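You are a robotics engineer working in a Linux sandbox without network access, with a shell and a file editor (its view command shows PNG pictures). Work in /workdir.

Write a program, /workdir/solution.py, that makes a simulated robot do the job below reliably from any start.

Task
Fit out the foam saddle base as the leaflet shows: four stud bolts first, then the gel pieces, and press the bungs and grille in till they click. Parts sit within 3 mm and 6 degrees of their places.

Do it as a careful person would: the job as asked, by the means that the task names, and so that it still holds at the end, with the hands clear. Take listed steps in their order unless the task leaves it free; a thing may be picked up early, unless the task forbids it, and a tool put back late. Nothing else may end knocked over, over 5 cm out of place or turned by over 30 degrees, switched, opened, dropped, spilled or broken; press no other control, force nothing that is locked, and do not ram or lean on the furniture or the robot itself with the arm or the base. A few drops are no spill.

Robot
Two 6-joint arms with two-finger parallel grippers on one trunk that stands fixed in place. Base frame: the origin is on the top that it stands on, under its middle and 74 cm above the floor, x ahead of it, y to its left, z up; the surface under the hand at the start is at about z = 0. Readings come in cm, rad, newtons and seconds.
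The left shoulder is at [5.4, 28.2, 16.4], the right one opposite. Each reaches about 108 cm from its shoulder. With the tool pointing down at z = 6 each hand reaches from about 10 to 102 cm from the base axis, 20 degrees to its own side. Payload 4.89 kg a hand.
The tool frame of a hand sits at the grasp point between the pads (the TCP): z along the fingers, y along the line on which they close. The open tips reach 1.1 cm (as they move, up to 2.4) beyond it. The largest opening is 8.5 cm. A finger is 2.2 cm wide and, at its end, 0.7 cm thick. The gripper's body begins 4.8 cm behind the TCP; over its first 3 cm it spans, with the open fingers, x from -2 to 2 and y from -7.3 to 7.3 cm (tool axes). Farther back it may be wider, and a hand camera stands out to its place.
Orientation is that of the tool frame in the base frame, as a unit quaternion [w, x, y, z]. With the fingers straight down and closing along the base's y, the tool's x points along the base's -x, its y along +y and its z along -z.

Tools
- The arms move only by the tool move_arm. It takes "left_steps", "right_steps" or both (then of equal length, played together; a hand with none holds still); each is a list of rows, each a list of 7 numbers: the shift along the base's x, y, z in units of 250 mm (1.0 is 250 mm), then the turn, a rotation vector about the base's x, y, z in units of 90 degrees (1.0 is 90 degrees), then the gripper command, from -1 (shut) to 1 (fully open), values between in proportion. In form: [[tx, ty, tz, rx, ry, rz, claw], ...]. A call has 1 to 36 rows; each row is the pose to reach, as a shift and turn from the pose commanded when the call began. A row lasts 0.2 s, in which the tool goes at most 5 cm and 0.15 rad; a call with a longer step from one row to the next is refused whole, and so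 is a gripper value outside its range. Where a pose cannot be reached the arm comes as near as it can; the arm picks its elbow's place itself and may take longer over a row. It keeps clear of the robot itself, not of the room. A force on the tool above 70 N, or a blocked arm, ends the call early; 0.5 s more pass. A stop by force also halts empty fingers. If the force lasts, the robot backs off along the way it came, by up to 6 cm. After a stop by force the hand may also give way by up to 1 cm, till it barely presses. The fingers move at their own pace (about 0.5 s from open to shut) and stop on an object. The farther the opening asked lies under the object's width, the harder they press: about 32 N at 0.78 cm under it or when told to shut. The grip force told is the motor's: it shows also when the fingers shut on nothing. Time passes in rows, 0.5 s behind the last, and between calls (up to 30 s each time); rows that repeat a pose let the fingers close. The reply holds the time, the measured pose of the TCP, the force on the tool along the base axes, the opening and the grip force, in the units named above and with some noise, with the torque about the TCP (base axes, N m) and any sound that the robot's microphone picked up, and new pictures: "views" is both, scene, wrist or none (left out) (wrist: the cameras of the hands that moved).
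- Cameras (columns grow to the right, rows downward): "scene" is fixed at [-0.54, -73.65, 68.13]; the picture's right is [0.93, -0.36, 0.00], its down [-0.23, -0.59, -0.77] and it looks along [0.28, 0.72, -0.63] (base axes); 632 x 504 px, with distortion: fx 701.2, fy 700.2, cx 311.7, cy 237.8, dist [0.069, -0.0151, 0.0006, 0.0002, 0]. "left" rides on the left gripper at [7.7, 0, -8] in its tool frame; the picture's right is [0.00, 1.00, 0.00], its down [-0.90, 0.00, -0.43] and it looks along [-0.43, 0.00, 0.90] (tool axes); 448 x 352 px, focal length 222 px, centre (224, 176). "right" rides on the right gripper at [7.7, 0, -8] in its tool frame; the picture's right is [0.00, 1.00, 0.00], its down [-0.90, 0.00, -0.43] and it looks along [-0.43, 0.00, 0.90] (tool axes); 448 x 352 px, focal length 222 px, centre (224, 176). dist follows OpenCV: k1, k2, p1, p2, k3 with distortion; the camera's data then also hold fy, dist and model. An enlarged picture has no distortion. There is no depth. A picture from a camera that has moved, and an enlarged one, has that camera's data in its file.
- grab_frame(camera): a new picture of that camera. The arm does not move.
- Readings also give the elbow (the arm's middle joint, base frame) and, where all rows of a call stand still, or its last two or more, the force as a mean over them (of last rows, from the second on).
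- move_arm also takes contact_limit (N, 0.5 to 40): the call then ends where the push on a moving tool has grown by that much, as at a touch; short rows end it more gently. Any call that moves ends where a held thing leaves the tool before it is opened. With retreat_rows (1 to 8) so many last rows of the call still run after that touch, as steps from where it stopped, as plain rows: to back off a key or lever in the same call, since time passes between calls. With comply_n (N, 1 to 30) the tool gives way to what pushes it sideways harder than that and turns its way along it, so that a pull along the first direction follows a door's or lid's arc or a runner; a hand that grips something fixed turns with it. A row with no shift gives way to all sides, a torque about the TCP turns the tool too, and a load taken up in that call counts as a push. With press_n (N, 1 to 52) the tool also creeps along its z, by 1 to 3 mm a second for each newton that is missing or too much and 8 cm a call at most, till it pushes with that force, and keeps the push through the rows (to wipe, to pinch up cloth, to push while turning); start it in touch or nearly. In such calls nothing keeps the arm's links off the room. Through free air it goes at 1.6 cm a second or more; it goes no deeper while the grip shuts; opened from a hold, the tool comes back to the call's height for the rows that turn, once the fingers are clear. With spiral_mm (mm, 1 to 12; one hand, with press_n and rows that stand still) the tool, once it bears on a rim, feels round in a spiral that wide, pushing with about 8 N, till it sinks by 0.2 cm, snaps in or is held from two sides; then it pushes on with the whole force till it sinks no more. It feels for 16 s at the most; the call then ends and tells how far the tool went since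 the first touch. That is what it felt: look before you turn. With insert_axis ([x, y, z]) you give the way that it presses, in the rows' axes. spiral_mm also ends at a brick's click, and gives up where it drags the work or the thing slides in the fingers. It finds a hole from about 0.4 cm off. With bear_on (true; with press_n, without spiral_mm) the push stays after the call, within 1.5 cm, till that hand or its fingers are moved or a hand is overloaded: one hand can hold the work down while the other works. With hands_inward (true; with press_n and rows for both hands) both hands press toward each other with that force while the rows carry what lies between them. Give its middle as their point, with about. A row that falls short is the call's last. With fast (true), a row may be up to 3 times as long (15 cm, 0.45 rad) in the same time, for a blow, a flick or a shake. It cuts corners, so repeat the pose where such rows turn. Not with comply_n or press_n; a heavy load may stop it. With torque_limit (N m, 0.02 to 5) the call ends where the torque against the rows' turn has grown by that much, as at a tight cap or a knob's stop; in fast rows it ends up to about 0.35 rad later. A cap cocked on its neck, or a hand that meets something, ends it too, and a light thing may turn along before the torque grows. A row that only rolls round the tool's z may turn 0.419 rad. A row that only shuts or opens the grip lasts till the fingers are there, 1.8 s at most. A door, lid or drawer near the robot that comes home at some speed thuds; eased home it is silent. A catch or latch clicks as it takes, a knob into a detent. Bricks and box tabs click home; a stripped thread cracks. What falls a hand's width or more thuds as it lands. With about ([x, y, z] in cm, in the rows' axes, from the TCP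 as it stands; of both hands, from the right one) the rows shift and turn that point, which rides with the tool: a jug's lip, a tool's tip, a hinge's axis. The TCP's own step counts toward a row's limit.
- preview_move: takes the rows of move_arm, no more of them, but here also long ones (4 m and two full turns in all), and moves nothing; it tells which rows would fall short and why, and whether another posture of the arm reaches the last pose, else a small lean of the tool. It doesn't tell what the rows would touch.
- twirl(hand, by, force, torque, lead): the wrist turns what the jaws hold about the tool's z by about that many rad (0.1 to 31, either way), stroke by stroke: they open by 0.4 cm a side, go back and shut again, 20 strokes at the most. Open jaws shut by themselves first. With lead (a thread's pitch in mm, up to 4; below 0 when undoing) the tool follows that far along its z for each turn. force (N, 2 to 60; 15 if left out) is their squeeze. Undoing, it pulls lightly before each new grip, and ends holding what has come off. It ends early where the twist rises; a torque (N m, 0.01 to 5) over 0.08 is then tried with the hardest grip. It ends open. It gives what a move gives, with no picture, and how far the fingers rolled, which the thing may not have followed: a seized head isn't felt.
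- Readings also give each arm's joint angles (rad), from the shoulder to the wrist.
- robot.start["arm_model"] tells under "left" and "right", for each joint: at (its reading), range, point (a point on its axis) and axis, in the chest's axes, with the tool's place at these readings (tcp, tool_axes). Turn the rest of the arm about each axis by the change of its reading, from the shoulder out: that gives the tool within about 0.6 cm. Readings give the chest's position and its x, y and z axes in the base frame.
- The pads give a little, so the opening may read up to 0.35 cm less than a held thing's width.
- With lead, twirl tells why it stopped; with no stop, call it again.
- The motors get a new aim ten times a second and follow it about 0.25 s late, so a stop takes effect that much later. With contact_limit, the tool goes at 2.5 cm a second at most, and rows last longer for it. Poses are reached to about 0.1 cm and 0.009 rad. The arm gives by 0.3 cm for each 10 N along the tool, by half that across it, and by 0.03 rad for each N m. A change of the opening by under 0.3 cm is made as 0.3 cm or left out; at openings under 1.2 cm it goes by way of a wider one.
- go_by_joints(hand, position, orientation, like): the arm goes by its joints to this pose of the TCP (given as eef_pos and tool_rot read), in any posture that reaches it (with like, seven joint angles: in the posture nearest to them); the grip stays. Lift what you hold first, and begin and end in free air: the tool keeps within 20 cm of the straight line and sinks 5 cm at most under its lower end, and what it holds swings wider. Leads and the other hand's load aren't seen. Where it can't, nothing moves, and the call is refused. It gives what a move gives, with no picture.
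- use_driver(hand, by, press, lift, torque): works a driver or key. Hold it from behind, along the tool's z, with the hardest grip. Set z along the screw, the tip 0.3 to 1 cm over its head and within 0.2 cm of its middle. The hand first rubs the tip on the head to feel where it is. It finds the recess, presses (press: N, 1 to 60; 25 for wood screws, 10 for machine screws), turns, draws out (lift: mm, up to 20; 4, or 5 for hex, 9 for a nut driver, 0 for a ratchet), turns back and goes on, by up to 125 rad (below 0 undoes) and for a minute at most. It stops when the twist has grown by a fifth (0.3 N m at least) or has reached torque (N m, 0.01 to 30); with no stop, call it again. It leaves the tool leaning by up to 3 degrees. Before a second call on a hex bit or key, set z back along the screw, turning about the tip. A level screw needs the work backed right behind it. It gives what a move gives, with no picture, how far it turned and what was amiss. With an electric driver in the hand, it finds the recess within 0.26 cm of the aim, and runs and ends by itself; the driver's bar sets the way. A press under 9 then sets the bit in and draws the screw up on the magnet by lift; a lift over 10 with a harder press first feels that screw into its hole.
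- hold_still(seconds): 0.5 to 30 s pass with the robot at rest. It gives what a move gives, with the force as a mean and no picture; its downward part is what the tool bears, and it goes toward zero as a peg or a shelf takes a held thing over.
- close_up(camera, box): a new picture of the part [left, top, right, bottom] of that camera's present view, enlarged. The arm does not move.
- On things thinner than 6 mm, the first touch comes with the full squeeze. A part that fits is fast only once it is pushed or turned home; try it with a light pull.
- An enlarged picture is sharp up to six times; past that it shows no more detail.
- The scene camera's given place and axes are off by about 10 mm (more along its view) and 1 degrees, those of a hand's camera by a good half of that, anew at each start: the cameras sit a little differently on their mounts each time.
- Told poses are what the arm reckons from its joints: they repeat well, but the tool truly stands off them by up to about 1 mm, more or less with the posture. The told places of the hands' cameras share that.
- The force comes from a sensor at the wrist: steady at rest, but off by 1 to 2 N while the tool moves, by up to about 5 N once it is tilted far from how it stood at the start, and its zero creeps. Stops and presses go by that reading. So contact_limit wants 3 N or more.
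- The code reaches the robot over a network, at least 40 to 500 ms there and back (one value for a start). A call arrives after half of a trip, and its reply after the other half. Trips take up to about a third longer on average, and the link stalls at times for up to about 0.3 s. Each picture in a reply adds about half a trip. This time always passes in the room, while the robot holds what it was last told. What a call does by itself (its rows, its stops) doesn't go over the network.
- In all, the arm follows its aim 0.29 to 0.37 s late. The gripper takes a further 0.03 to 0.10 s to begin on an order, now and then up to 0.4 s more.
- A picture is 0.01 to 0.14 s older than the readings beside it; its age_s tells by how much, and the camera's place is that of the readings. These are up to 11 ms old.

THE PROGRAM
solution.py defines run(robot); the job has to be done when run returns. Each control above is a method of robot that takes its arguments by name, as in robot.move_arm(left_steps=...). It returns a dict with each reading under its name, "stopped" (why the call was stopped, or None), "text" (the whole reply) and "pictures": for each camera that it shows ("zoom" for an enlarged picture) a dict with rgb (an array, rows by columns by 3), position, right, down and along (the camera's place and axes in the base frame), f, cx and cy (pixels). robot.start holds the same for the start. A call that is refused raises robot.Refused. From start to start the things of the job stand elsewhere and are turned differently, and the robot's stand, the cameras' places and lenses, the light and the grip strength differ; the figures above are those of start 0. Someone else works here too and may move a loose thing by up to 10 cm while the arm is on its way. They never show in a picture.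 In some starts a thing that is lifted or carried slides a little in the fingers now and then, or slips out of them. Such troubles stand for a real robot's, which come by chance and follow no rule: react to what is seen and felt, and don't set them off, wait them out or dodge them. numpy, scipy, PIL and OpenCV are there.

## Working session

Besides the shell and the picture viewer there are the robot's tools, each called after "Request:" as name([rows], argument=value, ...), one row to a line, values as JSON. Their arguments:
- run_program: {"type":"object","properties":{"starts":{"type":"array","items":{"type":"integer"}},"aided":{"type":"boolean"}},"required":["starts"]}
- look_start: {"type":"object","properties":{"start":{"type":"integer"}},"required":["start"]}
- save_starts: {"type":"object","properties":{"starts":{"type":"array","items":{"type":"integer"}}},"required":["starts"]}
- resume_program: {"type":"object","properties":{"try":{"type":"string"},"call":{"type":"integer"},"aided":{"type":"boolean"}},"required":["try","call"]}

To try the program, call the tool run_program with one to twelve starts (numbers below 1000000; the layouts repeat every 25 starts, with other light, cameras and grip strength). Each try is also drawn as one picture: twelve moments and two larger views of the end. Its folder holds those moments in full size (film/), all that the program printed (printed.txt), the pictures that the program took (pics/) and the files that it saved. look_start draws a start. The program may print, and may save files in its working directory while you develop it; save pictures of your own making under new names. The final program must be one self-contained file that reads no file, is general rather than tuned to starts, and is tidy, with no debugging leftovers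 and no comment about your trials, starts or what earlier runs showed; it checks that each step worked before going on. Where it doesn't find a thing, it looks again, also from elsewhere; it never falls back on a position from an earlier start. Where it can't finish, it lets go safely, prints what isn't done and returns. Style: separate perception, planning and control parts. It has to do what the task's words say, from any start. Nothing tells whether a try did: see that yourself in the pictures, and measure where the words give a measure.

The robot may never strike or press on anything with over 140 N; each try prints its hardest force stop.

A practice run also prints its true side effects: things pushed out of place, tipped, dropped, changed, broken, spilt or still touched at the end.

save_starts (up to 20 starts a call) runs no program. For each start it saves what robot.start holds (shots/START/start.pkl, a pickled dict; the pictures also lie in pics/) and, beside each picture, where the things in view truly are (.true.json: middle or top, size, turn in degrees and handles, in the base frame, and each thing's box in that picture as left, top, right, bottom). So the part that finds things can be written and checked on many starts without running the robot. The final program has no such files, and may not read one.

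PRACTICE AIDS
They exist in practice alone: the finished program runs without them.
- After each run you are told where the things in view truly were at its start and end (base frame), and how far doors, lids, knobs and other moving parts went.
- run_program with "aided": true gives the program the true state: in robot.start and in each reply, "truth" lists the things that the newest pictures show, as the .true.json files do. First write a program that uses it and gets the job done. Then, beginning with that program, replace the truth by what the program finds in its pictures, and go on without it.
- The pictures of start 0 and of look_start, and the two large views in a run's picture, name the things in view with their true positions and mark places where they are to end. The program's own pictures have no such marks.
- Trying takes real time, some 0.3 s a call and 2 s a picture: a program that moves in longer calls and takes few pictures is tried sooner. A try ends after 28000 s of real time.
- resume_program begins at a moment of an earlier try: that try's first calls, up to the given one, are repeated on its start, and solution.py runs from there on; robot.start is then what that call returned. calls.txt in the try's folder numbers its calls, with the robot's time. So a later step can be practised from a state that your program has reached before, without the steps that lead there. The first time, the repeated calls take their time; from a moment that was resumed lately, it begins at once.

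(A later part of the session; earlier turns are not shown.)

```bash
cd /workdir && cat dev/src/22* dev/src/24* dev/src/26* dev/src/28*
```

```text
def ramp(values, none, full):
    return np.clip((values - none) / (full - none), 0, 1).astype(np.float32)


def likeness(picture, colour):
    """How much each pixel looks like this material, from 0 to 1."""
    red, green, blue = np.moveaxis(picture.rgb, 2, 0)
    warm, reddish = (red - blue) / (red + blue + 10), (red - green) / (red + green + 10)
    grey = picture.rgb.mean(2)
    if colour == "blue":
        return ramp(-warm, 0.08, 0.42)
    if colour == "orange":
        return ramp(reddish, 0.12, 0.3)
    if colour == "foam":
        return ramp(warm, 0.07, 0.15) * ramp(warm, 0.5, 0.4) * ramp(grey, 40, 60)
    greenish = (2 * green - red - blue) / (2 * green + red + blue + 10)
    neutral = ramp(abs(warm), 0.2, 0.1)
    if colour == "metal":
        return neutral * ramp(greenish, 0.042, 0.022) * ramp(grey, 40, 60)
    shade = grey / np.percentile(grey, 60)
    return neutral * np.maximum(ramp(shade, 1.0, 0.7) * ramp(greenish, 0.035, 0.015),
                                ramp(shade, 0.45, 0.3))


def grain(picture):
    """The usual colour change from one pixel to the next where there is no edge."""
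    return float(np.median(norm(np.diff(picture.rgb[::4], axis=1), axis=2))) + 0.15


def find_edges(image, pixels, normals, reach, floor):
    """Distance along each outward normal to the outline that the image shows near there.

    A one-channel image must fall across the outline; a colour image need only change.
    Of several clear edges the nearer and outer one wins.  Also tells where one was found.
    """
    steps = np.arange(-np.ceil(reach) - 1, np.ceil(reach) + 1.1, 0.5)
    profile = read_image(image, pixels[:, None] + normals[:, None] * steps[:, None])
    change = profile[:, :-2] - profile[:, 2:]
    strength = norm(change, axis=2) if change.ndim == 3 else change
    before, here, after = strength[:, :-2], strength[:, 1:-1], strength[:, 2:]
    steps = steps[2:-2]
    peaks = (here >= before) & (here > after) & (here > floor)
    clear = np.maximum(0.25 * here.max(1, keepdims=True), floor)
    merit = peaks * here / (abs(here) + clear) * np.exp(-0.5 * (steps / reach - 0.25) ** 2)
    best = np.arange(len(pixels)), merit.argmax(1)
    bend = np.minimum(before[best] - 2 * here[best] + after[best], -1e-6)
    return steps[best[1]] + np.clip((before[best] - after[best]) / bend, -1, 1) / 4, peaks[best]


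def change_across(image, pixels, ways):
    before, after = read_image(image, np.array([pixels - 1.5 * ways, pixels + 1.5 * ways]))
    return norm((after - before).reshape(len(pixels), -1), axis=1)


@dataclass
class Edges:
    """Model points paired with the picture's edges that they should lie on."""
    picture: Picture
    points: np.ndarray
    pixels: np.ndarray
    normals: np.ndarray
    sought: int

    @classmethod
    def search(cls, picture, image, floor, reach, points, pixels, normals):
        if not len(points):
            return cls(picture, points, pixels, normals, 0)
        offsets, found = find_edges(image, pixels, normals, reach, floor)
        pixels = pixels + normals * offsets[:, None]
        across, along = (change_across(image, pixels, way)
                         for way in (normals, normals[:, ::-1] * (1, -1)))
        found &= along < 0.5 * across
        return cls(picture, points[found], pixels[found], normals[found], len(points))

    def misses(self, pose, camera=None):
        seen = self.picture.project(place(pose, self.points), camera)
        return ((seen - self.pixels) * self.normals).sum(1)


def robust_step(misses, size, spread, prior):
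    """The step that makes misses(step) small, ignoring outliers, and prior(step) small."""
    probes = np.eye(size) * 1e-4
    step = np.zeros(size)
    (miss, slope), (pull, pull_slope) = [
        (f(step), np.transpose([f(probe) - f(step) for probe in probes]) / 1e-4)
        for f in (misses, prior)]
    for width in (3 * spread, 2 * spread, spread, spread):
        weighted = slope.T / (1 + ((miss + slope @ step) / width) ** 2)
        step = -np.linalg.solve(weighted @ slope + pull_slope.T @ pull_slope,
                                weighted @ miss + pull_slope.T @ pull)
    return step


def fit_pose(pose, edges, spread, expected, slack):
    """The pose that fits the edges best and is within about `slack` of the expected one."""
    step = robust_step(lambda s: np.concatenate([e.misses(nudged(pose, s)) for e in edges]),
                       6, spread, lambda s: step_between(expected, nudged(pose, s)) / slack)
    return nudged(pose, step)


def agreement(pose, edges, tolerance):
    """The share of the sought points that lie on an edge, if each view may be a little off."""
    hits = 0
    for view in edges:
        misses = view.misses(pose)
        shift = robust_step(lambda s: misses + view.normals @ s, 2, tolerance, lambda s: s)
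        hits += np.exp(-((misses + view.normals @ shift) / tolerance) ** 2).sum()
    return hits / max(sum(view.sought for view in edges), 30)


def loop_edges(picture, pose, loops, spacing, reach, hidden):
    """The edges near closed loops at a pose, outside the mask `hidden`."""
    samples = [along_loop(loop, spacing) for loop in loops]
    points, directions = (np.vstack(each) for each in zip(*samples))
    pixels = picture.project(place(pose, points))
    ahead = unit(picture.project(place(pose, points + 0.01 * directions)) - pixels)
    normals, seen = ahead[:, ::-1] * (-1, 1), picture.shows(pixels, hidden)
    return Edges.search(picture, picture.rgb, 3 * grain(picture), reach,
                        points[seen], pixels[seen], normals[seen])


def hull_of(picture, pose, solid):
    """Those corners of a convex solid at a pose that make its outline, clockwise."""
    pixels = picture.project(place(pose, solid)).astype(np.float32)
    return solid[cv2.convexHull(pixels, returnPoints=False)[:, 0]]


def seat_loops(picture, saddle, fitted):
    """The outlines that the saddle shows: bare rims, and rims with a part standing out."""
    loops = []
    for seat in SEATS:
        if seat.kind is not BOLT:
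            corners = place(seat.pose, seat.kind.corners)
            proud = corners[(corners[:, 2] > 0) & (seat in fitted)]
            loops.append(hull_of(picture, saddle, np.r_[seat.rim, proud])[::-1])
        elif any(pad.kind is PAD and pad.covers(seat) and pad not in fitted for pad in SEATS):
            loops.append(seat.rim)
    return loops


def fit_saddle(picture, saddle, loops, reaches, slack, covering=()):
    """The saddle's pose refined on these outlines, and how well they agree."""
    expected, hidden = saddle, picture.fingers | picture.cover(covering, 3)
    for reach in reaches:
        edges = [loop_edges(picture, saddle, loops, 0.18, reach, hidden)]
        saddle = fit_pose(saddle, edges, reach / 4, expected, np.array(slack))
    return saddle, agreement(saddle, edges, 1.2)


def snap_saddle(picture, guess, fitted=()):
    """Fit the saddle from a guess that may be a cm or two off."""
    loops, slack = seat_loops(picture, guess, fitted), (2, 2, 0.5, 0.005, 0.005, 0.1)
    fits = [fit_saddle(picture, guess @ flat(x, y, 0), loops, (8, 6, 4, 3, 2), slack)
            for x, y in product((0, -0.9, 0.9), repeat=2)]
    return max(fits, key=lambda fit: fit[1])


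def follow_saddle(picture, saddle, fitted, reaches, covering):
    """The saddle's pose after it has crept a little on its board, or None if it isn't there."""
    saddle, quality = fit_saddle(picture, levelled(saddle), seat_loops(picture, saddle, fitted),
                                 reaches, (0.3, 0.3, 0.01, 1e-5, 1e-5, 0.02), covering)
    bare = [seat.rim for seat in SEATS if seat.kind is not BOLT and seat not in fitted]
    if bare:    # fitted parts have some play, so the bare rims have the last word
        saddle, _ = fit_saddle(picture, saddle, bare, (3, 2), (0.05, 0.05, 1e-3, 1e-5, 1e-5, 1e-3), covering)
    return saddle if quality > 0.45 else None


def blobs(mask, least):
    """The pixel positions of each patch of the mask with at least so many pixels."""
    count, labels, stats, _ = cv2.connectedComponentsWithStats(mask.astype(np.uint8))
    return [np.argwhere(labels == i)[:, ::-1] for i in range(1, count)
            if stats[i, cv2.CC_STAT_AREA] >= least]


def footprint(picture, pixels, z):
    """Middle, heading, length and width of a patch, laid out on the level z."""
    hull = picture.on_level(cv2.convexHull(pixels.astype(np.float32))[:, 0], z)[:, :2]
    m = cv2.moments(hull.astype(np.float32))
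    yaw = 0.5 * np.arctan2(2 * m["mu11"], m["mu20"] - m["mu02"])
    length, width = np.ptp(hull @ turn(Z * yaw)[:2, :2], axis=0)
    return np.r_[np.array([m["m10"], m["m01"]]) / max(m["m00"], 1e-6), z], yaw, length, width


def find_saddle(picture, fitted):
    """The saddle's pose in a picture from high above, or None."""
    foam = (likeness(picture, "foam") > 0.5).astype(np.uint8)
    warmth = (picture.rgb[..., 0] - picture.rgb[..., 2]) * foam
    for least in (0, 25, 40, 55):
        mask = cv2.morphologyEx((warmth > least).astype(np.uint8), cv2.MORPH_OPEN, np.ones((3, 3)))
        for pixels in blobs(mask, 1200):
            middle, yaw, length, width = footprint(picture, pixels, SADDLE_TOP)
            if 21 < length < 33 and 15 < width < 26:
                for way in (0, np.pi):
                    guess = flat(*middle, yaw + way) @ flat(0.7, 0, 0)
                    saddle, quality = snap_saddle(picture, guess, fitted)
                    if quality > 0.6:
                        return saddle
    return None


def levelled(saddle):
    return flat(*saddle[:2, 3], SADDLE_TOP, bearing(saddle[:3, 0]))


def calibrate(pictures, saddle):
    """The camera's offset on its mount and the saddle's pose, from views all round it."""
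    views = []
    for picture in pictures:
        seen, quality = snap_saddle(picture, saddle)
        if quality > 0.55:
            views.append(loop_edges(picture, seen, seat_loops(picture, seen, ()), 0.18, 2, picture.fingers))
    if len(views) < 3:
        return None
    # Unknowns: the camera's offset, the saddle's, and the arm's small error in each view.
    slack = np.r_[2, 2, 2, 0.03, 0.03, 0.03, 5, 5, 0.01, 1e-5, 1e-5, 0.3,
                  np.tile([0.08] * 3 + [0.0005] * 3, len(views))]
    saddle = levelled(saddle)

    def misses(x):
        eye, base, *errors = x.reshape(-1, 6)
        return np.concatenate([v.misses(nudged(saddle, base), nudged(v.picture.told, eye + error))
                               for v, error in zip(views, errors)])

    x = np.zeros(len(slack))
    for spread in (20, 2, 0.5):
        x = x + robust_step(lambda s: misses(x + s), len(x), spread, lambda s: (x + s) / slack)
    if np.median(abs(misses(x))) > 0.8:
        return None
    return nudged(np.eye(4), x[:6]), nudged(saddle, x[6:12])


def white_balance(pictures, saddle):
    """The colour gains that give the bare foam its usual tint."""
    bare = place(saddle, at_height(disc(1.0) + (2.5, 0), 0))
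    colour = np.median([read_image(p.rgb, p.project(bare)[None]) for p in pictures], (0, 1, 2))
    return np.clip(FOAM_TINT * colour.mean() / colour, 0.8, 1.25)


def silhouette(picture, solids, pose, spacing=0.12):
    """Points on the outline of convex solids at a pose, their pixels and outward normals."""
    hulls = []
    for solid in solids:
        loop = hull_of(picture, pose, solid)
        corners = picture.project(place(pose, loop))
        sides = unit(np.roll(corners, -1, 0) - corners)
        hulls.append((loop, corners, np.c_[sides[:, 1], -sides[:, 0]]))
    outlines = []
    for loop, _, _ in hulls:
        points, directions = along_loop(loop, spacing)
        pixels = picture.project(place(pose, points))
        ahead = unit(picture.project(place(pose, points + 0.01 * directions)) - pixels)
        outer = np.ones(len(points), bool)
        for other, corners, normals in hulls:
            if other is not loop:
                outer &= (pixels @ normals.T - (corners * normals).sum(1)).max(1) > 1
        outlines.append((points[outer], pixels[outer], np.c_[ahead[:, 1], -ahead[:, 0]][outer]))
    return [np.vstack(each) for each in zip(*outlines)]


class Tracker:
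    """Fits the outline of one kind of part to a set of pictures."""

    def __init__(self, kind, pictures, terrain=None):
        self.kind, self.pictures, self.terrain = kind, pictures, terrain
        self.likeness = [likeness(p, kind.colour) for p in pictures]
        self.plain = [(p.rgb, 2.5 * grain(p)) for p in pictures]
        self.tinted = self.plain if kind.colour == "metal" else [(i, 0.06) for i in self.likeness]

    def visible(self, picture, points):
        seen = picture.shows(picture.project(points), picture.fingers)
        return seen & ~self.terrain.hides(points, picture.pose[:3, 3]) if self.terrain else seen

    def edges(self, pose, reach, images):
        found = []
        for picture, (image, floor) in zip(self.pictures, images):
            points, pixels, normals = silhouette(picture, self.kind.solids, pose)
            seen = self.visible(picture, place(pose, points))
            span = np.clip(reach * picture.scale(pose[:3, 3]), 2, 60)
            found.append(Edges.search(picture, image, floor, span,
                                      points[seen], pixels[seen], normals[seen]))
        return found

    def filling(self, pose):
        """How much of the inside of the outline has the part's colour."""
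        inside = place(pose, self.kind.core)
        samples = np.concatenate([
            read_image(image, picture.project(inside)[None])[0, self.visible(picture, inside)]
            for picture, image in zip(self.pictures, self.likeness)])
        return samples.mean() if len(samples) else 0.0

    def marking(self, pose):
        """Above 0 if the marks of the part's top show where they should, below if they don't."""
        edges = [loop_edges(p, pose, self.kind.marks, 0.1, 2, p.fingers) for p in self.pictures
                 if self.kind.marks and unit(p.pose[:3, 3] - pose[:3, 3]) @ pose[:3, 2] > 0.3]
        return agreement(pose, edges, 1.0) - 0.3 if edges else 0.0

    def fit(self, pose, slack, coarse=(), fine=(0.12, 0.08, 0.05)):
        """The part found near a pose; the reaches say how far each round looks, in cm."""
        expected, slack = pose, np.array(slack)
        scale = np.median([p.scale(pose[:3, 3]) for p in self.pictures])
        for reaches, images in ((coarse, self.tinted), (fine, self.plain)):
            for reach in reaches:
                edges = self.edges(pose, reach, images)
                pose = fit_pose(pose, edges, max(reach * scale, 2) / 3, expected, slack)
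        quality = agreement(pose, edges, 0.6 + 0.008 * scale) + 0.5 * self.marking(pose)
        return Part(self.kind, pose, float(quality * ramp(self.filling(pose), 0.15, 0.55)))


LYING_FLAT = (1, 1, 0.02, 0.001, 0.001, 0.5)   # how far a fit may shift and turn from its guess
LYING_ASKEW = (1, 1, 0.3, 0.1, 0.1, 0.5)
TUMBLED = (1, 1, 1, 0.3, 0.3, 0.3)
TUMBLES = Rotation.random(1500, random_state=0).as_matrix()


def resting_on(kind, pose, level):
    return shifted(pose, Z * (level - place(pose, kind.corners)[:, 2].min()))


def about_middle(kind, rotation, middle):
    return frame(rotation, middle - rotation[:, 2] * kind.height / 2)


def rest_turns(kind, yaw):
    """The ways in which a part may lie along a heading, the upright ones first."""
    if kind is BUNG:
        return [np.eye(3)] + [turn(Z * a) @ turn(Y * np.pi / 2) for a in np.arange(4) * np.pi / 4]
    if kind is PAD:
        return [turn(Z * (yaw + way)) @ turn(X * roll) for roll in (0, np.pi) for way in (0, np.pi)]
    return [turn(Z * yaw) @ turn(X * roll * np.pi / 2) for roll in (0, 1, -1, 2)]


def lying_guesses(tracker, picture, pixels):
    """Poses, each with its slack, of a part that lies about flat and shows as this patch."""
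    kind = tracker.kind
    z = tracker.terrain.under(picture, pixels.mean(0), kind.height / 2)[2]
    middle, yaw, length, width = footprint(picture, pixels, z)
    if not (-1.3 < length - kind.length < 2.2 and -1.2 < width - kind.width < 1.8):
        return []
    return product([resting_on(kind, about_middle(kind, rotation, middle), z - kind.height / 2)
                    for rotation in rest_turns(kind, yaw)], (LYING_FLAT, LYING_ASKEW))


def outline_match(tracker, shapes):
    """For each set of corners, how well the part's colour ends where their outline does."""
    ways, match = disc(1, 16), 0
    for picture, like in zip(tracker.pictures, tracker.likeness):
        pixels = picture.project(shapes)
        rim = np.take_along_axis(pixels, (pixels @ ways.T).argmax(1)[..., None], 1)
        for offset in (-0.5, -0.3, -0.15, 0.15, 0.3, 0.5):
            around = rim + ways * offset * picture.scale(shapes[0, 0])
            match -= np.sign(offset) * read_image(like, around).sum(1)
    return match


def tumbled_guesses(tracker, picture, pixels):
    """The same for a part that may lean against something at any angle."""
    kind, terrain, guesses = tracker.kind, tracker.terrain, []
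    centre = (pixels.min(0) + pixels.max(0)) / 2
    shapes = (kind.corners - Z * kind.height / 2) @ TUMBLES.transpose(0, 2, 1)
    for level in terrain.levels_near(terrain.under(picture, centre, kind.height)):
        middles = picture.on_level(centre, level - shapes[..., 2].min(1, keepdims=True))
        match = outline_match(tracker, shapes + middles[:, None])
        guesses += [(-match[i], about_middle(kind, TUMBLES[i], middles[i])) for i in np.argsort(-match)[:10]]
    return product([pose for pose in cheapest_first(guesses) if terrain.bears(Part(kind, pose))][:10], [TUMBLED])


def find_coloured(tracker, wanted, guesses):
    """Parts of a kind that stands out by its colour, at places where wanted(point) holds."""
    parts = []
    for picture, like in zip(tracker.pictures, tracker.likeness):
        scale = picture.table_scale
        brush = cv2.getStructuringElement(cv2.MORPH_ELLIPSE, (2 * int(0.2 * scale) + 1,) * 2)
        for level in (0.5, 0.95, 0.15):
            mask = ((like > level) & ~picture.fingers).astype(np.uint8)
            mask = cv2.morphologyEx(mask, cv2.MORPH_CLOSE, brush)
            for pixels in blobs(cv2.morphologyEx(mask, cv2.MORPH_OPEN, brush), scale ** 2):
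                middle = tracker.terrain.under(picture, pixels.mean(0), tracker.kind.height / 2)
                known = any(norm(middle - p.middle) < 1.8 and p.quality > 0.75 for p in parts)
                if wanted(middle) and not known:
                    parts += [tracker.fit(pose, slack, (0.6, 0.4, 0.3, 0.2), (0.2, 0.12, 0.08, 0.05))
                              for pose, slack in guesses(tracker, picture, pixels)]
    return parts


def edge_field(picture):
    """Edge direction as a doubled angle, at most 1 long however strong the edge is."""
    dx, dy = (cv2.Sobel(picture.rgb, cv2.CV_32F, *order) / 8 for order in ((1, 0), (0, 1)))
    blur = 0.07 * picture.table_scale
    doubled = cv2.GaussianBlur(np.dstack([(dx * dx - dy * dy).sum(2), 2 * (dx * dy).sum(2)]),
                               (0, 0), blur)
    energy = cv2.GaussianBlur((dx * dx + dy * dy).sum(2), (0, 0), blur) + (3 * grain(picture)) ** 2
    return (doubled[..., 0] + 1j * doubled[..., 1]) / energy * ~picture.fingers


def glints(picture, metal, terrain):
    """Places where something small and colourless stands out from its surroundings."""
    scale = picture.table_scale
    around = cv2.medianBlur(picture.rgb.astype(np.uint8), min(2 * int(2.2 * scale) + 1, 201))
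    mask = (norm(picture.rgb - around, axis=2) > 22) & (metal > 0.5) & ~picture.fingers
    return [terrain.under(picture, pixel, lift) for pixels in blobs(mask, 0.12 * scale ** 2)
            for pixel in pixels[len(pixels) // 8::max(int(scale ** 2), len(pixels) // 4)]
            for lift in (0.6, 2.3, 4.5)]


def standing_stances(levels):
    """Rotations and middle heights of a bolt that stands on its tip on one of these levels."""
    return [(np.eye(3), level + BOLT.height / 2) for level in {min(z, BOARD_TOP) for z in levels}]


def fallen_stances(levels):
    """The same for a bolt that stands on its head, lies, or leans over a step or in a bore."""
    stances = []
    for level in levels:
        leans = [(BOLT_REST_TILT, 0.65)]
        if any(0.5 < other - level < 1.5 for other in levels):
            leans += [(105, 1.4), (65, 1.3)]
        if level == SADDLE_TOP - POCKET_DEPTH:
            leans += [(53, 0.7), (39, 1.1)]
        stances += [(turn(X * np.pi), level + BOLT.height / 2)]
        stances += [(turn(Z * yaw) @ turn(Y * np.radians(tilt)), level + height)
                    for tilt, height in leans for yaw in np.radians(range(0, 360, 9))]
    return stances


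def slide_bolt(views, pose, shifts):
    """Of these shifts of a bolt, the one that best matches the views, with its score."""
    sums, weights = np.zeros((2, 2, len(shifts)))
    standing = pose[2, 2] > 0.9
    for picture, edges, metal in views:
        points, pixels, normals = silhouette(picture, BOLT.solids[:2 - standing], pose, 0.3)
        cores = place(pose, [BOLT.grip, Z * 2])
        slide = picture.project(cores[0] + shifts) - picture.project(cores[0])
        at = (np.r_[pixels, picture.project(cores)] + slide[:, None]).round().astype(int)
        inside = ((at >= 0) & (at < picture.size)).all(2)
        rows, columns = at[..., 1] * inside, at[..., 0] * inside
        match = (edges[rows, columns] * inside)[:, :-2] * (normals @ (1, -1j)) ** 2
        for i, piece in enumerate((points[:, 2] >= 4, points[:, 2] < 4)):
            sums[i] += match[:, piece].real.sum(1) * (0.3 + 0.7 * metal[rows, columns][:, i - 2])
            weights[i] += inside[:, :-2][:, piece].sum(1)
    scores = (sums / (weights + 8))[:2 - standing].min(0)
    return scores.max(), shifted(pose, shifts[scores.argmax()])


def swivel_bolt(views, pose):
    """The best match, with its score, among small turns and shifts of a bolt."""
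    shifts = np.array(list(product(np.linspace(-0.15, 0.15, 7), np.linspace(-0.15, 0.15, 7), (-0.1, 0, 0.1))))
    angles = [0] if pose[2, 2] > 0.9 else np.linspace(-0.08, 0.08, 5)
    turned = [about_middle(BOLT, pose[:3, :3] @ turn((a, b, 0)), BOLT.middle(pose))
              for a, b in product(angles, repeat=2)]
    return max((slide_bolt(views, each, shifts) for each in turned), key=lambda match: match[0])


def find_bolts(tracker, wanted, stances):
    """Bolts, found by sliding their outline over the edges around each glint."""
    terrain, cell, guesses = tracker.terrain, 3.0, []
    views = [(p, edge_field(p), metal) for p, metal in zip(tracker.pictures, tracker.likeness)]
    cells = {tuple(np.round(spot[:2] / cell)) for picture, _, metal in views
             for spot in glints(picture, metal, terrain) if wanted(spot)}
    shifts = at_height(list(product(np.arange(-cell / 2, cell / 2, 0.15), repeat=2)), 0)
    for spot in (np.r_[np.array(index) * cell, 0] for index in sorted(cells)):
        corners = spot + shifts[::21] + Z * (terrain.height(spot) + 2)
        near = [view for view in views if tracker.visible(view[0], corners).any()]
        scored = [slide_bolt(near, about_middle(BOLT, rotation, spot + Z * height), shifts)
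                  for rotation, height in stances(terrain.levels_near(spot))]
        scored = [(score, pose, near) for score, pose in scored
                  if score > 0.1 and terrain.bears(Part(BOLT, pose))]
        guesses += sorted(scored, key=lambda guess: -guess[0])[:3]
    parts = []
    for _, pose, near in sorted(guesses, key=lambda guess: -guess[0])[:25]:
        score, pose = swivel_bolt(near, pose)
        tilt = 0.003 if abs(pose[2, 2]) > 0.9 else 0.03
        fit = tracker.fit(pose, (0.5, 0.5, 0.1, tilt, tilt, 0.01))
        parts.append(replace(fit, quality=(fit.quality + score) / 2))
    return parts


def find_parts(kind, pictures, terrain, wanted, count, least):
    """Up to `count` parts of a kind at places where wanted(point) holds, the surest first."""
    def best_of(fits, quality):
        kept = []
        for part in sorted(fits, key=lambda p: -p.quality - 0.04 * p.upright):
            if (part.quality > quality and wanted(part.middle) and terrain.bears(part)
                    and not any(map(part.overlaps, kept))):
                kept.append(part)
        return kept[:count]

    tracker = Tracker(kind, pictures, terrain)
    find, usual, unusual = ((find_bolts, standing_stances, fallen_stances) if kind is BOLT
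                            else (find_coloured, lying_guesses, tumbled_guesses))
    fits = find(tracker, wanted, usual)
    sure = best_of(fits, 0.45 if kind is BOLT else 2.7 * least)
    if len(sure) < count:
        fits += find(tracker, lambda point: wanted(point) and all(
            norm(point - part.middle) > 2 for part in sure), unusual)
    return best_of(fits, least)


HELD_FAST, HELD_LOOSELY = (0.2, 0.1, 0.02, 0.02, 0.01, 0.03), (0.3, 0.05, 0.04, 0.01, 0.1, 0.02)


def fit_held(picture, kind, hold):
    """The part in the hand, which may have slid or swung from the given hold."""
    pivot = frame(position=place(hold, kind.grip))
    solids = [place(inv(pivot) @ hold, solid) for solid in kind.solids]
    tracker = Tracker(replace(kind, solids=solids, marks=()), [picture])

    def fit_from(step, slack, reaches):
        fit = tracker.fit(nudged(picture.tool @ pivot, np.array(step, float)), slack, reaches)
        view = tracker.edges(fit.pose, 0.05, tracker.plain)[0]
        rows = silhouette(picture, solids, fit.pose)[1][:, 1]
        hits = view.pixels[abs(view.misses(fit.pose)) < 1.5, 1]
        open_ends = sum(not (abs(hits - end) < 3).any() for end in (rows.min(), rows.max()))
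        return Part(kind, fit.pose @ inv(pivot) @ hold, fit.quality * 0.5 ** open_ends)

    best = fit_from([0] * 6, HELD_FAST, (0.15,))
    if best.quality > (0.45 if kind is BOLT else 0.65):
        return best

    def merit(fit):
        slide = step_between(picture.tool @ pivot, fit.pose @ inv(hold) @ pivot)
        return fit.quality - 0.2 * norm(slide)

    steps = product((0, 0.5, -0.5), [0], (0, 0.3, 0.6, -0.3), [0], (0, 0.15, -0.15, 0.35, -0.35), [0])
    return max([best] + [fit_from(step, HELD_LOOSELY, (0.3, 0.2)) for step in steps], key=merit)


def still_there(picture, part, terrain):
    fit = Tracker(part.kind, [picture], terrain).fit(part.pose, (0.2, 0.2, 0.05, 0.01, 0.01, 0.02), (0.2,))
    return fit.quality > 0.2


def top_cover(picture, kind, pose, lifts):
    """How much of a part's top shows in its colour, were it so much higher than the pose."""
    top = kind.corners[kind.corners[:, 2] == kind.height]
    points = np.vstack([top * (share, share, 1) for share in (0.3, 0.7, 0.9)])
    pixels = picture.project(place(pose, points + np.outer(lifts, Z)[:, None]))
    return read_image(likeness(picture, kind.colour), pixels).mean(1)


def is_seated(picture, seat, saddle):
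    """Whether the picture shows a part in the seat, and a bolt sunk right in."""
    lifts = np.arange(0, 3.5, 0.1)
    cover = top_cover(picture, seat.kind, saddle @ seat.pose, lifts)
    if seat.kind is BOLT:
        return cover.max() > 0.35 and lifts[cover.argmax()] < 0.45
    return cover[lifts < POCKET_DEPTH].max() > 0.75
```

```bash
cd /workdir && cat dev/src/30* dev/src/32* dev/src/40*
```

```text
# ======================================================================================
# Planning
# ======================================================================================

TRAVEL_MARGIN, TRAVEL_HEIGHT = 1.8, 7.0   # the latter clears a standing bolt
BODY_POINTS = np.vstack([box_points(*box, 2.5) for box in BODY_BOXES])
LINK_POINTS = LINK_RADIUS * unit(box_points((-1, 1), (-1, 1), (-1, 0), 1.0))


@lru_cache(maxsize=64)
def hand_points(opening):
    """Points on the hand in the tool frame, closest together on the finger tips."""
    pitches = np.repeat([0.3, 0.6, 1.2, 2.0], 2)
    return np.vstack([box_points(*box, pitch) for box, pitch in zip(finger_boxes(opening), pitches)]
                     + [BODY_POINTS])


@dataclass
class Posture:
    heading: float      # of the upright plane in which the arm folds
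    roll: float         # of the hand; at 0 its camera faces away from the shoulder
    links: np.ndarray   # points on the wrist and the forearm
    strain: float       # grows toward the ends of the arm's range


class Linkage:
    """The kinematics of one arm, with its elbow up."""

    def __init__(self, base):
        self.base, self.inward = base, -np.sign(base[1])
        swung_out = flat(*base[:2], 0, -self.inward * np.radians(120))
        self.parked = swung_out @ frame(DOWN, (44, WRIST_OFFSET * self.inward, 32))
        self.parked_shoulder = place(swung_out, at_height(disc(8) + (0, 14 * self.inward), 60))
        self.plinth = at_height(disc(PLINTH_RADIUS) + base[:2], PLINTH_TOP)

    def posture(self, pose):
        """The arm's posture for a tool pose, or None if that is out of its range."""
        along = pose[:3, 2]
        wrist = pose[:3, 3] - HAND_LENGTH * along - self.base
        distance = norm(wrist[:2])
        if distance < WRIST_OFFSET + 6:
            return None
        heading = bearing(wrist) - self.inward * np.arcsin(WRIST_OFFSET / distance)
        ahead, across, _ = turn(Z * heading).T
        neck = unit(np.cross(along, across))
        cuff = wrist - WRIST_LENGTH * neck
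        out, span = cuff @ ahead, np.hypot(cuff @ ahead, cuff[2])
        roll = np.arctan2(np.cross(neck, pose[:3, 0]) @ along, -neck @ pose[:3, 0])
        if not (16 < span < UPPER_ARM + FOREARM - 1.5 and out > 6
                and abs(roll) < 2.9 and abs(along @ across) < 0.88):
            return None
        rise = np.arctan2(cuff[2], out) + np.arccos(
            (UPPER_ARM ** 2 + span ** 2 - FOREARM ** 2) / (2 * UPPER_ARM * span))
        elbow = UPPER_ARM * (ahead * np.cos(rise) + Z * np.sin(rise))
        chain = [wrist, cuff, ahead * out + Z * cuff[2], elbow]
        spine = self.base + np.vstack([np.linspace(a, b, 5) for a, b in zip(chain, chain[1:])])
        strain = (roll / 2.9) ** 4 + max(24 - span, span - 72, 0) / 8
        return Posture(heading, roll, (spine[:, None] + LINK_POINTS).reshape(-1, 3), strain)

    def coordinates(self, pose):
        """A pose as distance, bearing, height, yaw and lean, the yaw wound as the wrist is."""
        lean = turn_between(-Z, pose[:3, 2])
        offset, posture = pose[:3, 3] - self.base, self.posture(pose)
        wound = posture.heading + posture.roll if posture else bearing(offset)
        yaw = wound + wrap(bearing(lean.T @ -pose[:3, 0]) - wound)
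        return np.r_[norm(offset[:2]), bearing(offset), pose[2, 3], yaw, turn_vector(lean)]

    def pose_at(self, coordinates):
        distance, angle, z, yaw, *lean = coordinates
        return frame(turn(lean) @ turn(Z * yaw) @ DOWN,
                     self.base * (1, 1, 0) + turn(Z * angle) @ (distance, 0, z))


def strain_at(linkage, pose, terrain):
    """How awkward a pose is for the arm; infinite if it is out of range or a link touches."""
    posture = linkage.posture(pose)
    if posture is None or terrain.clearance(posture.links, TRAVEL_MARGIN) < 1:
        return np.inf
    return posture.strain


def routes(linkage, start, goal, terrain, shape):
    """Ways, as lists of poses, on which the points `shape` of the tool clear the terrain."""
    first, last = linkage.coordinates(start), linkage.coordinates(goal)
    distance = norm(goal[:2, 3] - start[:2, 3])
    count = int(max(distance / 1.5, norm(last[3:] - first[3:]) / 0.1)) + 2
    arc = [linkage.pose_at(each) for each in np.linspace(first, last, count)]
    line = np.linspace(start[:3, 3], goal[:3, 3], count)
    bounds = np.maximum(abs(line).max(0), (OPEN_SPACE, 60, np.inf))
    for extra, bow in product((0, 8, 18), (0, 1, 2)):
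        way = [frame(pose[:3, :3], np.clip(at + bow * (pose[:3, 3] - at), -bounds, bounds))
               for pose, at in zip(arc, line)]
        heights = line[:, 2].copy()
        for i, pose in enumerate(way):
            points, posture = place(pose, shape), linkage.posture(pose)
            points = np.vstack([points, posture.links]) if posture else points
            heights[i] += max(TRAVEL_MARGIN - terrain.clearance(points, TRAVEL_MARGIN) + extra,
                              TRAVEL_HEIGHT - points[:, 2].min() + extra, 0)
        for _ in range(10 * count):
            heights[1:-1] = np.maximum(heights[1:-1], (heights[:-2] + heights[2:]) / 2)
        way = [shifted(pose, Z * (z - pose[2, 3])) for pose, z in zip(way, heights)]
        if all(linkage.posture(pose) for pose in way[2:]):
            yield way + [goal]


def paced(way, stride, swing):
    """Poses along a way, at most stride cm and swing rad apart, easing in and out."""
    steps = np.array([step_between(a, b) for a, b in zip(way, way[1:])])
    lengths = np.maximum(norm(steps[:, :3], axis=1) / stride, norm(steps[:, 3:], axis=1) / swing)
    ends = np.cumsum(lengths + 1e-6)
    rows = np.arange(int(ends[-1]) + 3)
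    done = np.cumsum(np.minimum(np.minimum(rows, rows[::-1]) + 1, 3))
    marks = done / done[-1] * ends[-1]
    legs = np.minimum(np.searchsorted(ends, marks), len(steps) - 1)
    return [nudged(way[i], steps[i] * (1 - (ends[i] - mark) / (lengths[i] + 1e-6)))
            for i, mark in zip(legs, marks)]


def camera_views(terrain, target, distance, yaw, tilt):
    """Tool poses that aim the camera at a target: as asked (in degrees), then others."""
    shape = hand_points(FULL_OPENING)
    for swerve, (farther, lower) in product((0, 30, -30, 70, -70), ((0, 0), (8, 10), (18, 20))):
        rotation = (turn(Z * np.radians(yaw + swerve))
                    @ turn(Y * (CAMERA_TILT - np.radians(tilt + lower))) @ DOWN)
        pose = frame(rotation, target - rotation @ place(CAMERA_MOUNT, Z * (distance + farther)))
        if terrain.clearance(place(pose, shape), TRAVEL_MARGIN) > TRAVEL_MARGIN:
            yield pose


def close_views(linkage, terrain, target, offset, yaw):
    """Tool poses with the target at about this offset from the tool, best first.

    A good one is upright, near the given yaw, and has nothing in its line of sight.
    """
    shape, around, ranked = hand_points(FULL_OPENING), target + at_height(disc(1.2), 0), []
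    for change, lean in np.radians(list(product(range(-180, 180, 20), (0, 25, -20, 50)))):
        rotation = turn(Z * (yaw + change)) @ turn(Y * lean) @ DOWN
        pose = frame(rotation, target - rotation @ offset)
        lift = max(TRAVEL_MARGIN - terrain.clearance(place(pose, shape), TRAVEL_MARGIN), 0)
        pose = shifted(pose, Z * lift)
        hidden = terrain.hides(around, (pose @ CAMERA_MOUNT)[:3, 3]).mean()
        ranked.append((strain_at(linkage, pose, terrain) + 0.3 * abs(change) + 1.5 * abs(lean)
                       + 0.15 * lift + 3 * hidden, pose))
    return cheapest_first(ranked)


FINGER_GAP = 0.12      # kept between the fingers and what they must not touch
MOST_LEAN = np.radians(64)
LEANS = (0, 12, -12, 25, -25, 36, -36, 44, -44, 54, -54)
OPENINGS = [(1.8, 0.8, 0), (1.8, 0.2, 0.5), (0.7, 0.2, 1.1), (0.4, 0.1, 3)]   # spare, berth, cost
SLIDES = (0, 0.55, -0.55, 1.2, -1.2)
OVERTURNED = (70, -70, 90, -90, 105, -105, 118, -118, 126, -126, 135, -135)


@dataclass
class Grasp:
    pose: np.ndarray    # of the tool
    hold: np.ndarray    # the part's pose in the tool frame
    opening: float      # before the fingers shut
    width: float        # once they have shut
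    cost: float
    fitting: bool = True    # else it serves only to set the part down anew


def lean_of(pose):
    return angle_between(pose[:3, 2], -Z)


def backed_off(pose, distance):
    return shifted(pose, -distance * pose[:3, 2])


def straightened(pose):
    return frame(turn_between(pose[:3, 2], -Z) @ pose[:3, :3], pose[:3, 3])


def yaw_of(pose):
    return bearing(-straightened(pose)[:3, 0])


def room_for_hand(pose, shape, terrain, berth=0.2):
    """How far the hand could still sink at a pose, its fingers `berth` away from things."""
    points, body = place(pose, shape), shape[:, 2] < -4.5
    return min(terrain.clearance(points[~body], berth) - FINGER_GAP,
               terrain.clearance(points[body], 0.8) - 0.8)


def spins(degrees):
    return [turn(Z * np.radians(angle)) for angle in degrees]


def holds(point, width, ways, leans, slides=SLIDES[:3], bites=Kind.bites, cost=0):
    """Ways to hold a part at a point: its pose in the tool frame, the width held and a cost."""
    for way, lean, slide, bite in product(ways, np.radians(leans), slides, bites):
        rotation = turn(Y * lean) @ DOWN @ way
        contact = np.array([slide, 0, tip_reach(width) - bite])
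        yield (frame(rotation, contact - rotation @ point), width,
               cost + 2 * lean ** 2 + 0.6 * abs(slide) + 4 * (bites[0] - bite))


def fitting_holds(kind):
    """The holds in which a part can be put into its seat."""
    if not kind.seatings:
        return holds(kind.grip, kind.width, spins(range(0, 360, 15)),
                     LEANS[:9 if kind is BOLT else 3], bites=kind.bites)
    slides = SLIDES[:3 if kind is PAD else 5]
    return chain(holds(kind.grip, kind.width, spins((0, 180)), LEANS[:5], slides),
                 holds(Z * kind.grip[2], kind.length, spins((90, 270)), LEANS[:5], cost=1.5))


def turning_holds(kind, leans=LEANS + OVERTURNED):
    """The holds in which a part can be turned toward upright."""
    ways = spins((90, 270) if kind.seatings else range(0, 360, 30))
    if kind is BOLT:
        return chain(holds(kind.grip, kind.width, ways, leans),
                     holds(Z * kind.height / 2, SHANK_WIDTH, ways, leans, cost=5))
    return holds(Z * kind.height / 2, kind.length, ways, leans)


def rescue_holds(kind):
    """Any holds by which a part can be lifted out of a tight spot."""
    middle, leans = Z * kind.height / 2, range(-180, 180, 12)
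    if kind is BOLT:
        across = [(kind.grip, kind.width, spins((0, 30, -30))), (Z, SHANK_WIDTH, spins([0]))]
    else:
        across = [(middle, kind.width, spins([0])), (middle, kind.length, spins([90])),
                  (middle, kind.height, [turn(X * np.pi / 2)])]
    for point, width, ways in across:
        yield from holds(point, width, ways, leans, SLIDES, (0.2, -0.35) if width > 1 else (0.15,))


def grasps(linkage, part, terrain, options):
    """The grasps of a part for which the hand has room, best first."""
    ranked, uphill = [], 0 if part.kind.seatings else bearing(part.pose[2])
    for hold, width, cost in options:
        pose = part.pose @ flat(0, 0, 0, uphill) @ inv(hold)
        if lean_of(pose) < MOST_LEAN and room_for_hand(pose, hand_points(width), terrain) > 0:
            cost += lean_of(pose) ** 2 + pose[2, 1] ** 2 + strain_at(linkage, pose, terrain)
            ranked += [(Grasp(pose, hold, min(width + spare, FULL_OPENING), width, cost + risk), berth)
                       for spare, berth, risk in OPENINGS
                       if cost < np.inf]
    for grasp, berth in sorted(ranked, key=lambda entry: entry[0].cost):
        if all(room_for_hand(backed_off(grasp.pose, back), hand_points(grasp.opening), terrain, berth) > 0
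               for back in (0, 2, 4)):
            yield grasp


def turns_about_z(count):
    return [flat(0, 0, 0, yaw) for yaw in np.arange(count) * 2 * np.pi / count]


def release_height(pose, width, terrain):
    """How far above a pose the fingers have to open, so as not to touch anything."""
    return max(-room_for_hand(pose, hand_points(width + RELEASE), terrain), 0)


def placements(linkage, seat, grasp, terrain):
    """The seated poses, in the saddle frame, to which a held part can be brought, best first."""
    ranked = []
    for way_round in turns_about_z(seat.kind.seatings or 24):
        pose = terrain.saddle @ seat.pose @ way_round @ inv(grasp.hold)
        short = release_height(pose, grasp.width, terrain)
        cost = strain_at(linkage, shifted(pose, Z * short), terrain)
        if short < seat.kind.guided:
            facing_middle = -pose[:3, 0] @ unit(terrain.saddle[:3, 3] - pose[:3, 3])
            ranked.append((cost + short - 0.3 * facing_middle, seat.pose @ way_round))
    return cheapest_first(ranked)


def press_poses(linkage, seat, point, terrain):
    """Tool poses with the shut finger tips on a point of a seated part's top, best first."""
    top = terrain.saddle @ seat.pose @ flat(*point, seat.kind.height + tip_reach(0))
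    poses = [top @ way_round @ frame(DOWN)
             for way_round in turns_about_z(2 if seat.kind.seatings else 12)]
    free = [pose for pose in poses if terrain.clearance(place(pose, BODY_POINTS), 0.8) > 0.8]
    return sorted(free, key=lambda pose: strain_at(linkage, pose, terrain))


def free_spots(terrain):
    """Places on the board with room around them, the roomiest first."""
    spots = place(terrain.board, [(x, side * y, BOARD_TOP - SADDLE_TOP) for x in range(-10, 12, 3)
                                   for y in (16, 19, 22, 25) for side in (1, -1)])
    rings = np.array([at_height(disc(radius), 0) for radius in range(12)])
    level = abs(terrain.height(spots[:, None, None] + rings) - BOARD_TOP) < 0.05
    room = level.all(2).cumprod(1).sum(1)
    return [spots[i] for i in np.argsort(-room) if room[i] > 4]


def turned_attitudes(kind, hold):
    """Attitudes of the hand that set a held part down upright if they can, else on its side.

    The part may be let go at a slant from which it drops the right way, so each attitude
    comes with the one in which the part would be at rest.
    """
    pitch = np.arctan2(hold[0, 2], -hold[2, 2])
    rests = [(0, 2), (BOLT_REST_TILT, 15)] if kind is BOLT else [(0, 70 if kind is PAD else 35), (90, 10)]
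    for (tilt, slant), most in product(np.radians(rests), np.radians((54, 47, 43, 39, 34, 25))):
        wanted = pitch - np.copysign(tilt, pitch)
        lean = np.clip(wanted, -most, most)
        if abs(lean - wanted) <= slant and abs(hold[1, 2]) < 0.5:
            yield turn(Y * lean) @ DOWN, turn(Y * wanted) @ DOWN


def set_downs(linkage, kind, grasp, attitudes, terrain):
    """Tool poses that set a held part on a free spot from which it can be taken again."""
    shape, spots = hand_points(grasp.width + RELEASE), free_spots(terrain)[:16]
    for pair, spot, way in product(attitudes, spots, spins(range(0, 360, 30))):
        held, rested = (resting_on(kind, about_middle(kind, way @ each @ grasp.hold[:3, :3], spot), BOARD_TOP)
                        for each in pair)
        pose, part = held @ inv(grasp.hold), Part(kind, rested)
        room = room_for_hand(pose, shape, terrain, 0.8)
        again = fitting_holds(kind) if part.upright else turning_holds(kind)
        if (room > -0.3 and strain_at(linkage, pose, terrain) < 0.5
                and next(grasps(linkage, part, terrain, again), None)):
            yield shifted(pose, Z * max(-room, 0))


# ======================================================================================
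# Control
# ======================================================================================

TOUCH = 5        # a careful move ends at this force
ARM_GIVE = 0.07  # the arm springs back by less than this for each newton


class Trouble(Exception):
    """A step did not work out."""


class NoWay(Trouble):
    """The arm cannot get to where it should; it has not moved."""


class SaddleLost(Trouble):
    """The saddle base has to be found anew."""


class Arm:
    """One arm with its gripper and its camera."""

    def __init__(self, robot, name):
        self.robot, self.name, self.reply = robot, name, robot.start
        chest = frame(np.transpose(robot.start["chest axes"]), robot.start["chest position"])
        self.linkage = Linkage(place(chest, robot.start["arm_model"][name]["point"][0]))
        self.aim, self.opening = self.pose, FULL_OPENING
        self.load = np.empty((0, 3))    # points of the held part, in the tool frame
        self.parted_at = None           # where the part in work was last known to be
        self.clicks = 0                 # heard so far
        self.lens = Picture(robot.start["pictures"][name], Camera(CAMERA_MOUNT), self.width)
        self.camera = Camera(inv(self.pose) @ self.lens.told)

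    def reading(self, what):
        return np.array(self.reply[f"{self.name}_{what}"], float)

    @property
    def pose(self):
        rotation = Rotation.from_quat(np.roll(self.reading("tool_rot"), -1))
        return frame(rotation.as_matrix(), self.reading("eef_pos"))

    @property
    def width(self):
        return float(self.reading("width"))

    @property
    def holding(self):
        return len(self.load) > 0

    def unload(self):
        self.load, self.parted_at = self.load[:0], self.pose[:3, 3]

    def rows(self, poses):
        claw, rows, last = np.clip(2 * self.opening / FULL_OPENING - 1, -1, 1), [], np.zeros(3)
        for pose in poses:
            short = turn_vector(pose[:3, :3] @ self.aim[:3, :3].T)
            last = min(short, short - 2 * np.pi * unit(short), key=lambda way: norm(way - last))
            shift = pose[:3, 3] - self.aim[:3, 3]
            rows.append(np.r_[shift / 25, last / (np.pi / 2), claw].tolist())
        return {f"{self.name}_steps": rows}

    def can_follow(self, way):
        picks = np.unique(np.linspace(0, len(way) - 1, 36).round().astype(int))
        try:
            reply = self.robot.preview_move(**self.rows([way[i] for i in picks]))
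        except self.robot.Refused:
            return False
        return "every row is in reach" in reply["text"]

    def play(self, poses, **options):
        """Go through these poses, one a row.  Tells whether the arm got to the end."""
        for rows in np.array_split(poses, -(-len(poses) // 24)):
            try:
                self.reply = self.robot.move_arm(**self.rows(rows), **options)
            except self.robot.Refused as refusal:
                raise Trouble(f"a move was refused: {refusal}") from refusal
            self.aim = rows[-1]
            self.clicks += any(sound in self.reply["text"] for sound in ("snap", "click"))
            if self.holding and ("left the tool" in self.reply["text"] or self.width < 0.3):
                self.aim = self.pose
                self.unload()
                raise Trouble("the part slipped out of the fingers")
            if self.reply["stopped"] or "out of reach" in self.reply["text"]:
                self.aim = self.pose
                return False
        return True

    def follow(self, way, stride=3.5, settle=3, **options):
        return self.play(paced([self.aim] + way, stride, 0.12) + way[-1:] * settle, **options)

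    def travel(self, way, stride=3.5):
        """Follow a way through free air, and bring the aim in step with where that ends."""
        if not self.follow(way, stride):
            raise Trouble(f"the {self.name} arm: {self.reply['stopped'] or 'out of reach'}")
        drift = step_between(self.aim, self.pose)
        self.aim = nudged(self.aim, drift * np.repeat(norm(drift.reshape(2, 3), axis=1) > (0.11, 0.01), 3))

    def route(self, goal, terrain, then=()):
        """A way to the goal after which the arm can go on through `then`, or None."""
        shape = np.vstack([hand_points(self.width), hand_points(self.opening), self.load])
        for way in routes(self.linkage, self.aim, goal, terrain, shape):
            if self.can_follow(way + list(then)):
                return way
        return None

    def reach(self, sequences, terrain):
        """Go to the start of the first sequence of poses that the arm can do, and return it."""
        for poses in islice(sequences, 30):
            within_range = strain_at(self.linkage, poses[0], terrain) < np.inf
            way = within_range and self.route(poses[0], terrain, poses[1:])
            if way:
                self.travel(way)
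                return poses
        raise NoWay(f"the {self.name} arm has no free way")

    def go(self, goals, terrain):
        self.reach(([goal] for goal in goals), terrain)

    def set_opening(self, opening):
        self.opening = opening
        return self.play([self.aim] * 4)

    def push(self, pose, force):
        """Sink toward a pose, and on, till the tool presses with this force.

        Returns how far above the pose the tool then stands.
        """
        self.follow([shifted(pose, -Z * force * ARM_GIVE)], 0.2, settle=1, contact_limit=force)
        return self.pose[2, 3] - pose[2, 3]

    def lower(self, terrain):
        """Sink straight down till the held part or the hand is about to touch."""
        room = min(terrain.clearance(place(self.aim, self.load)),
                   room_for_hand(self.aim, hand_points(self.width + RELEASE), terrain))
        self.follow([shifted(self.aim, -Z * max(room, 0))], 0.3, contact_limit=TOUCH)

    def let_go(self):
        """Open the fingers a little and draw them out."""
        self.unload()
        self.set_opening(min(self.width + RELEASE, FULL_OPENING))
        self.travel([shifted(backed_off(self.aim, 2), Z * 2)], 1.5)

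    def look(self, target, size):
        """An enlarged picture that takes in `size` cm around a target."""
        lens, camera = self.lens, self.pose @ self.camera.mount @ self.camera.eye
        depth = max((target - camera[:3, 3]) @ camera[:3, 2], 1)
        half = lens.size / 2 * np.clip(size * lens.focal / depth / lens.size[1], 0.17, 1)
        middle = np.clip(lens.project(target, camera), half, lens.size - half)
        box = np.r_[np.ceil(middle - half), np.floor(middle + half)].astype(int).tolist()
        reply = self.robot.close_up(camera=self.name, box=box)
        return Picture(reply["pictures"]["zoom"], self.camera, self.width)
```

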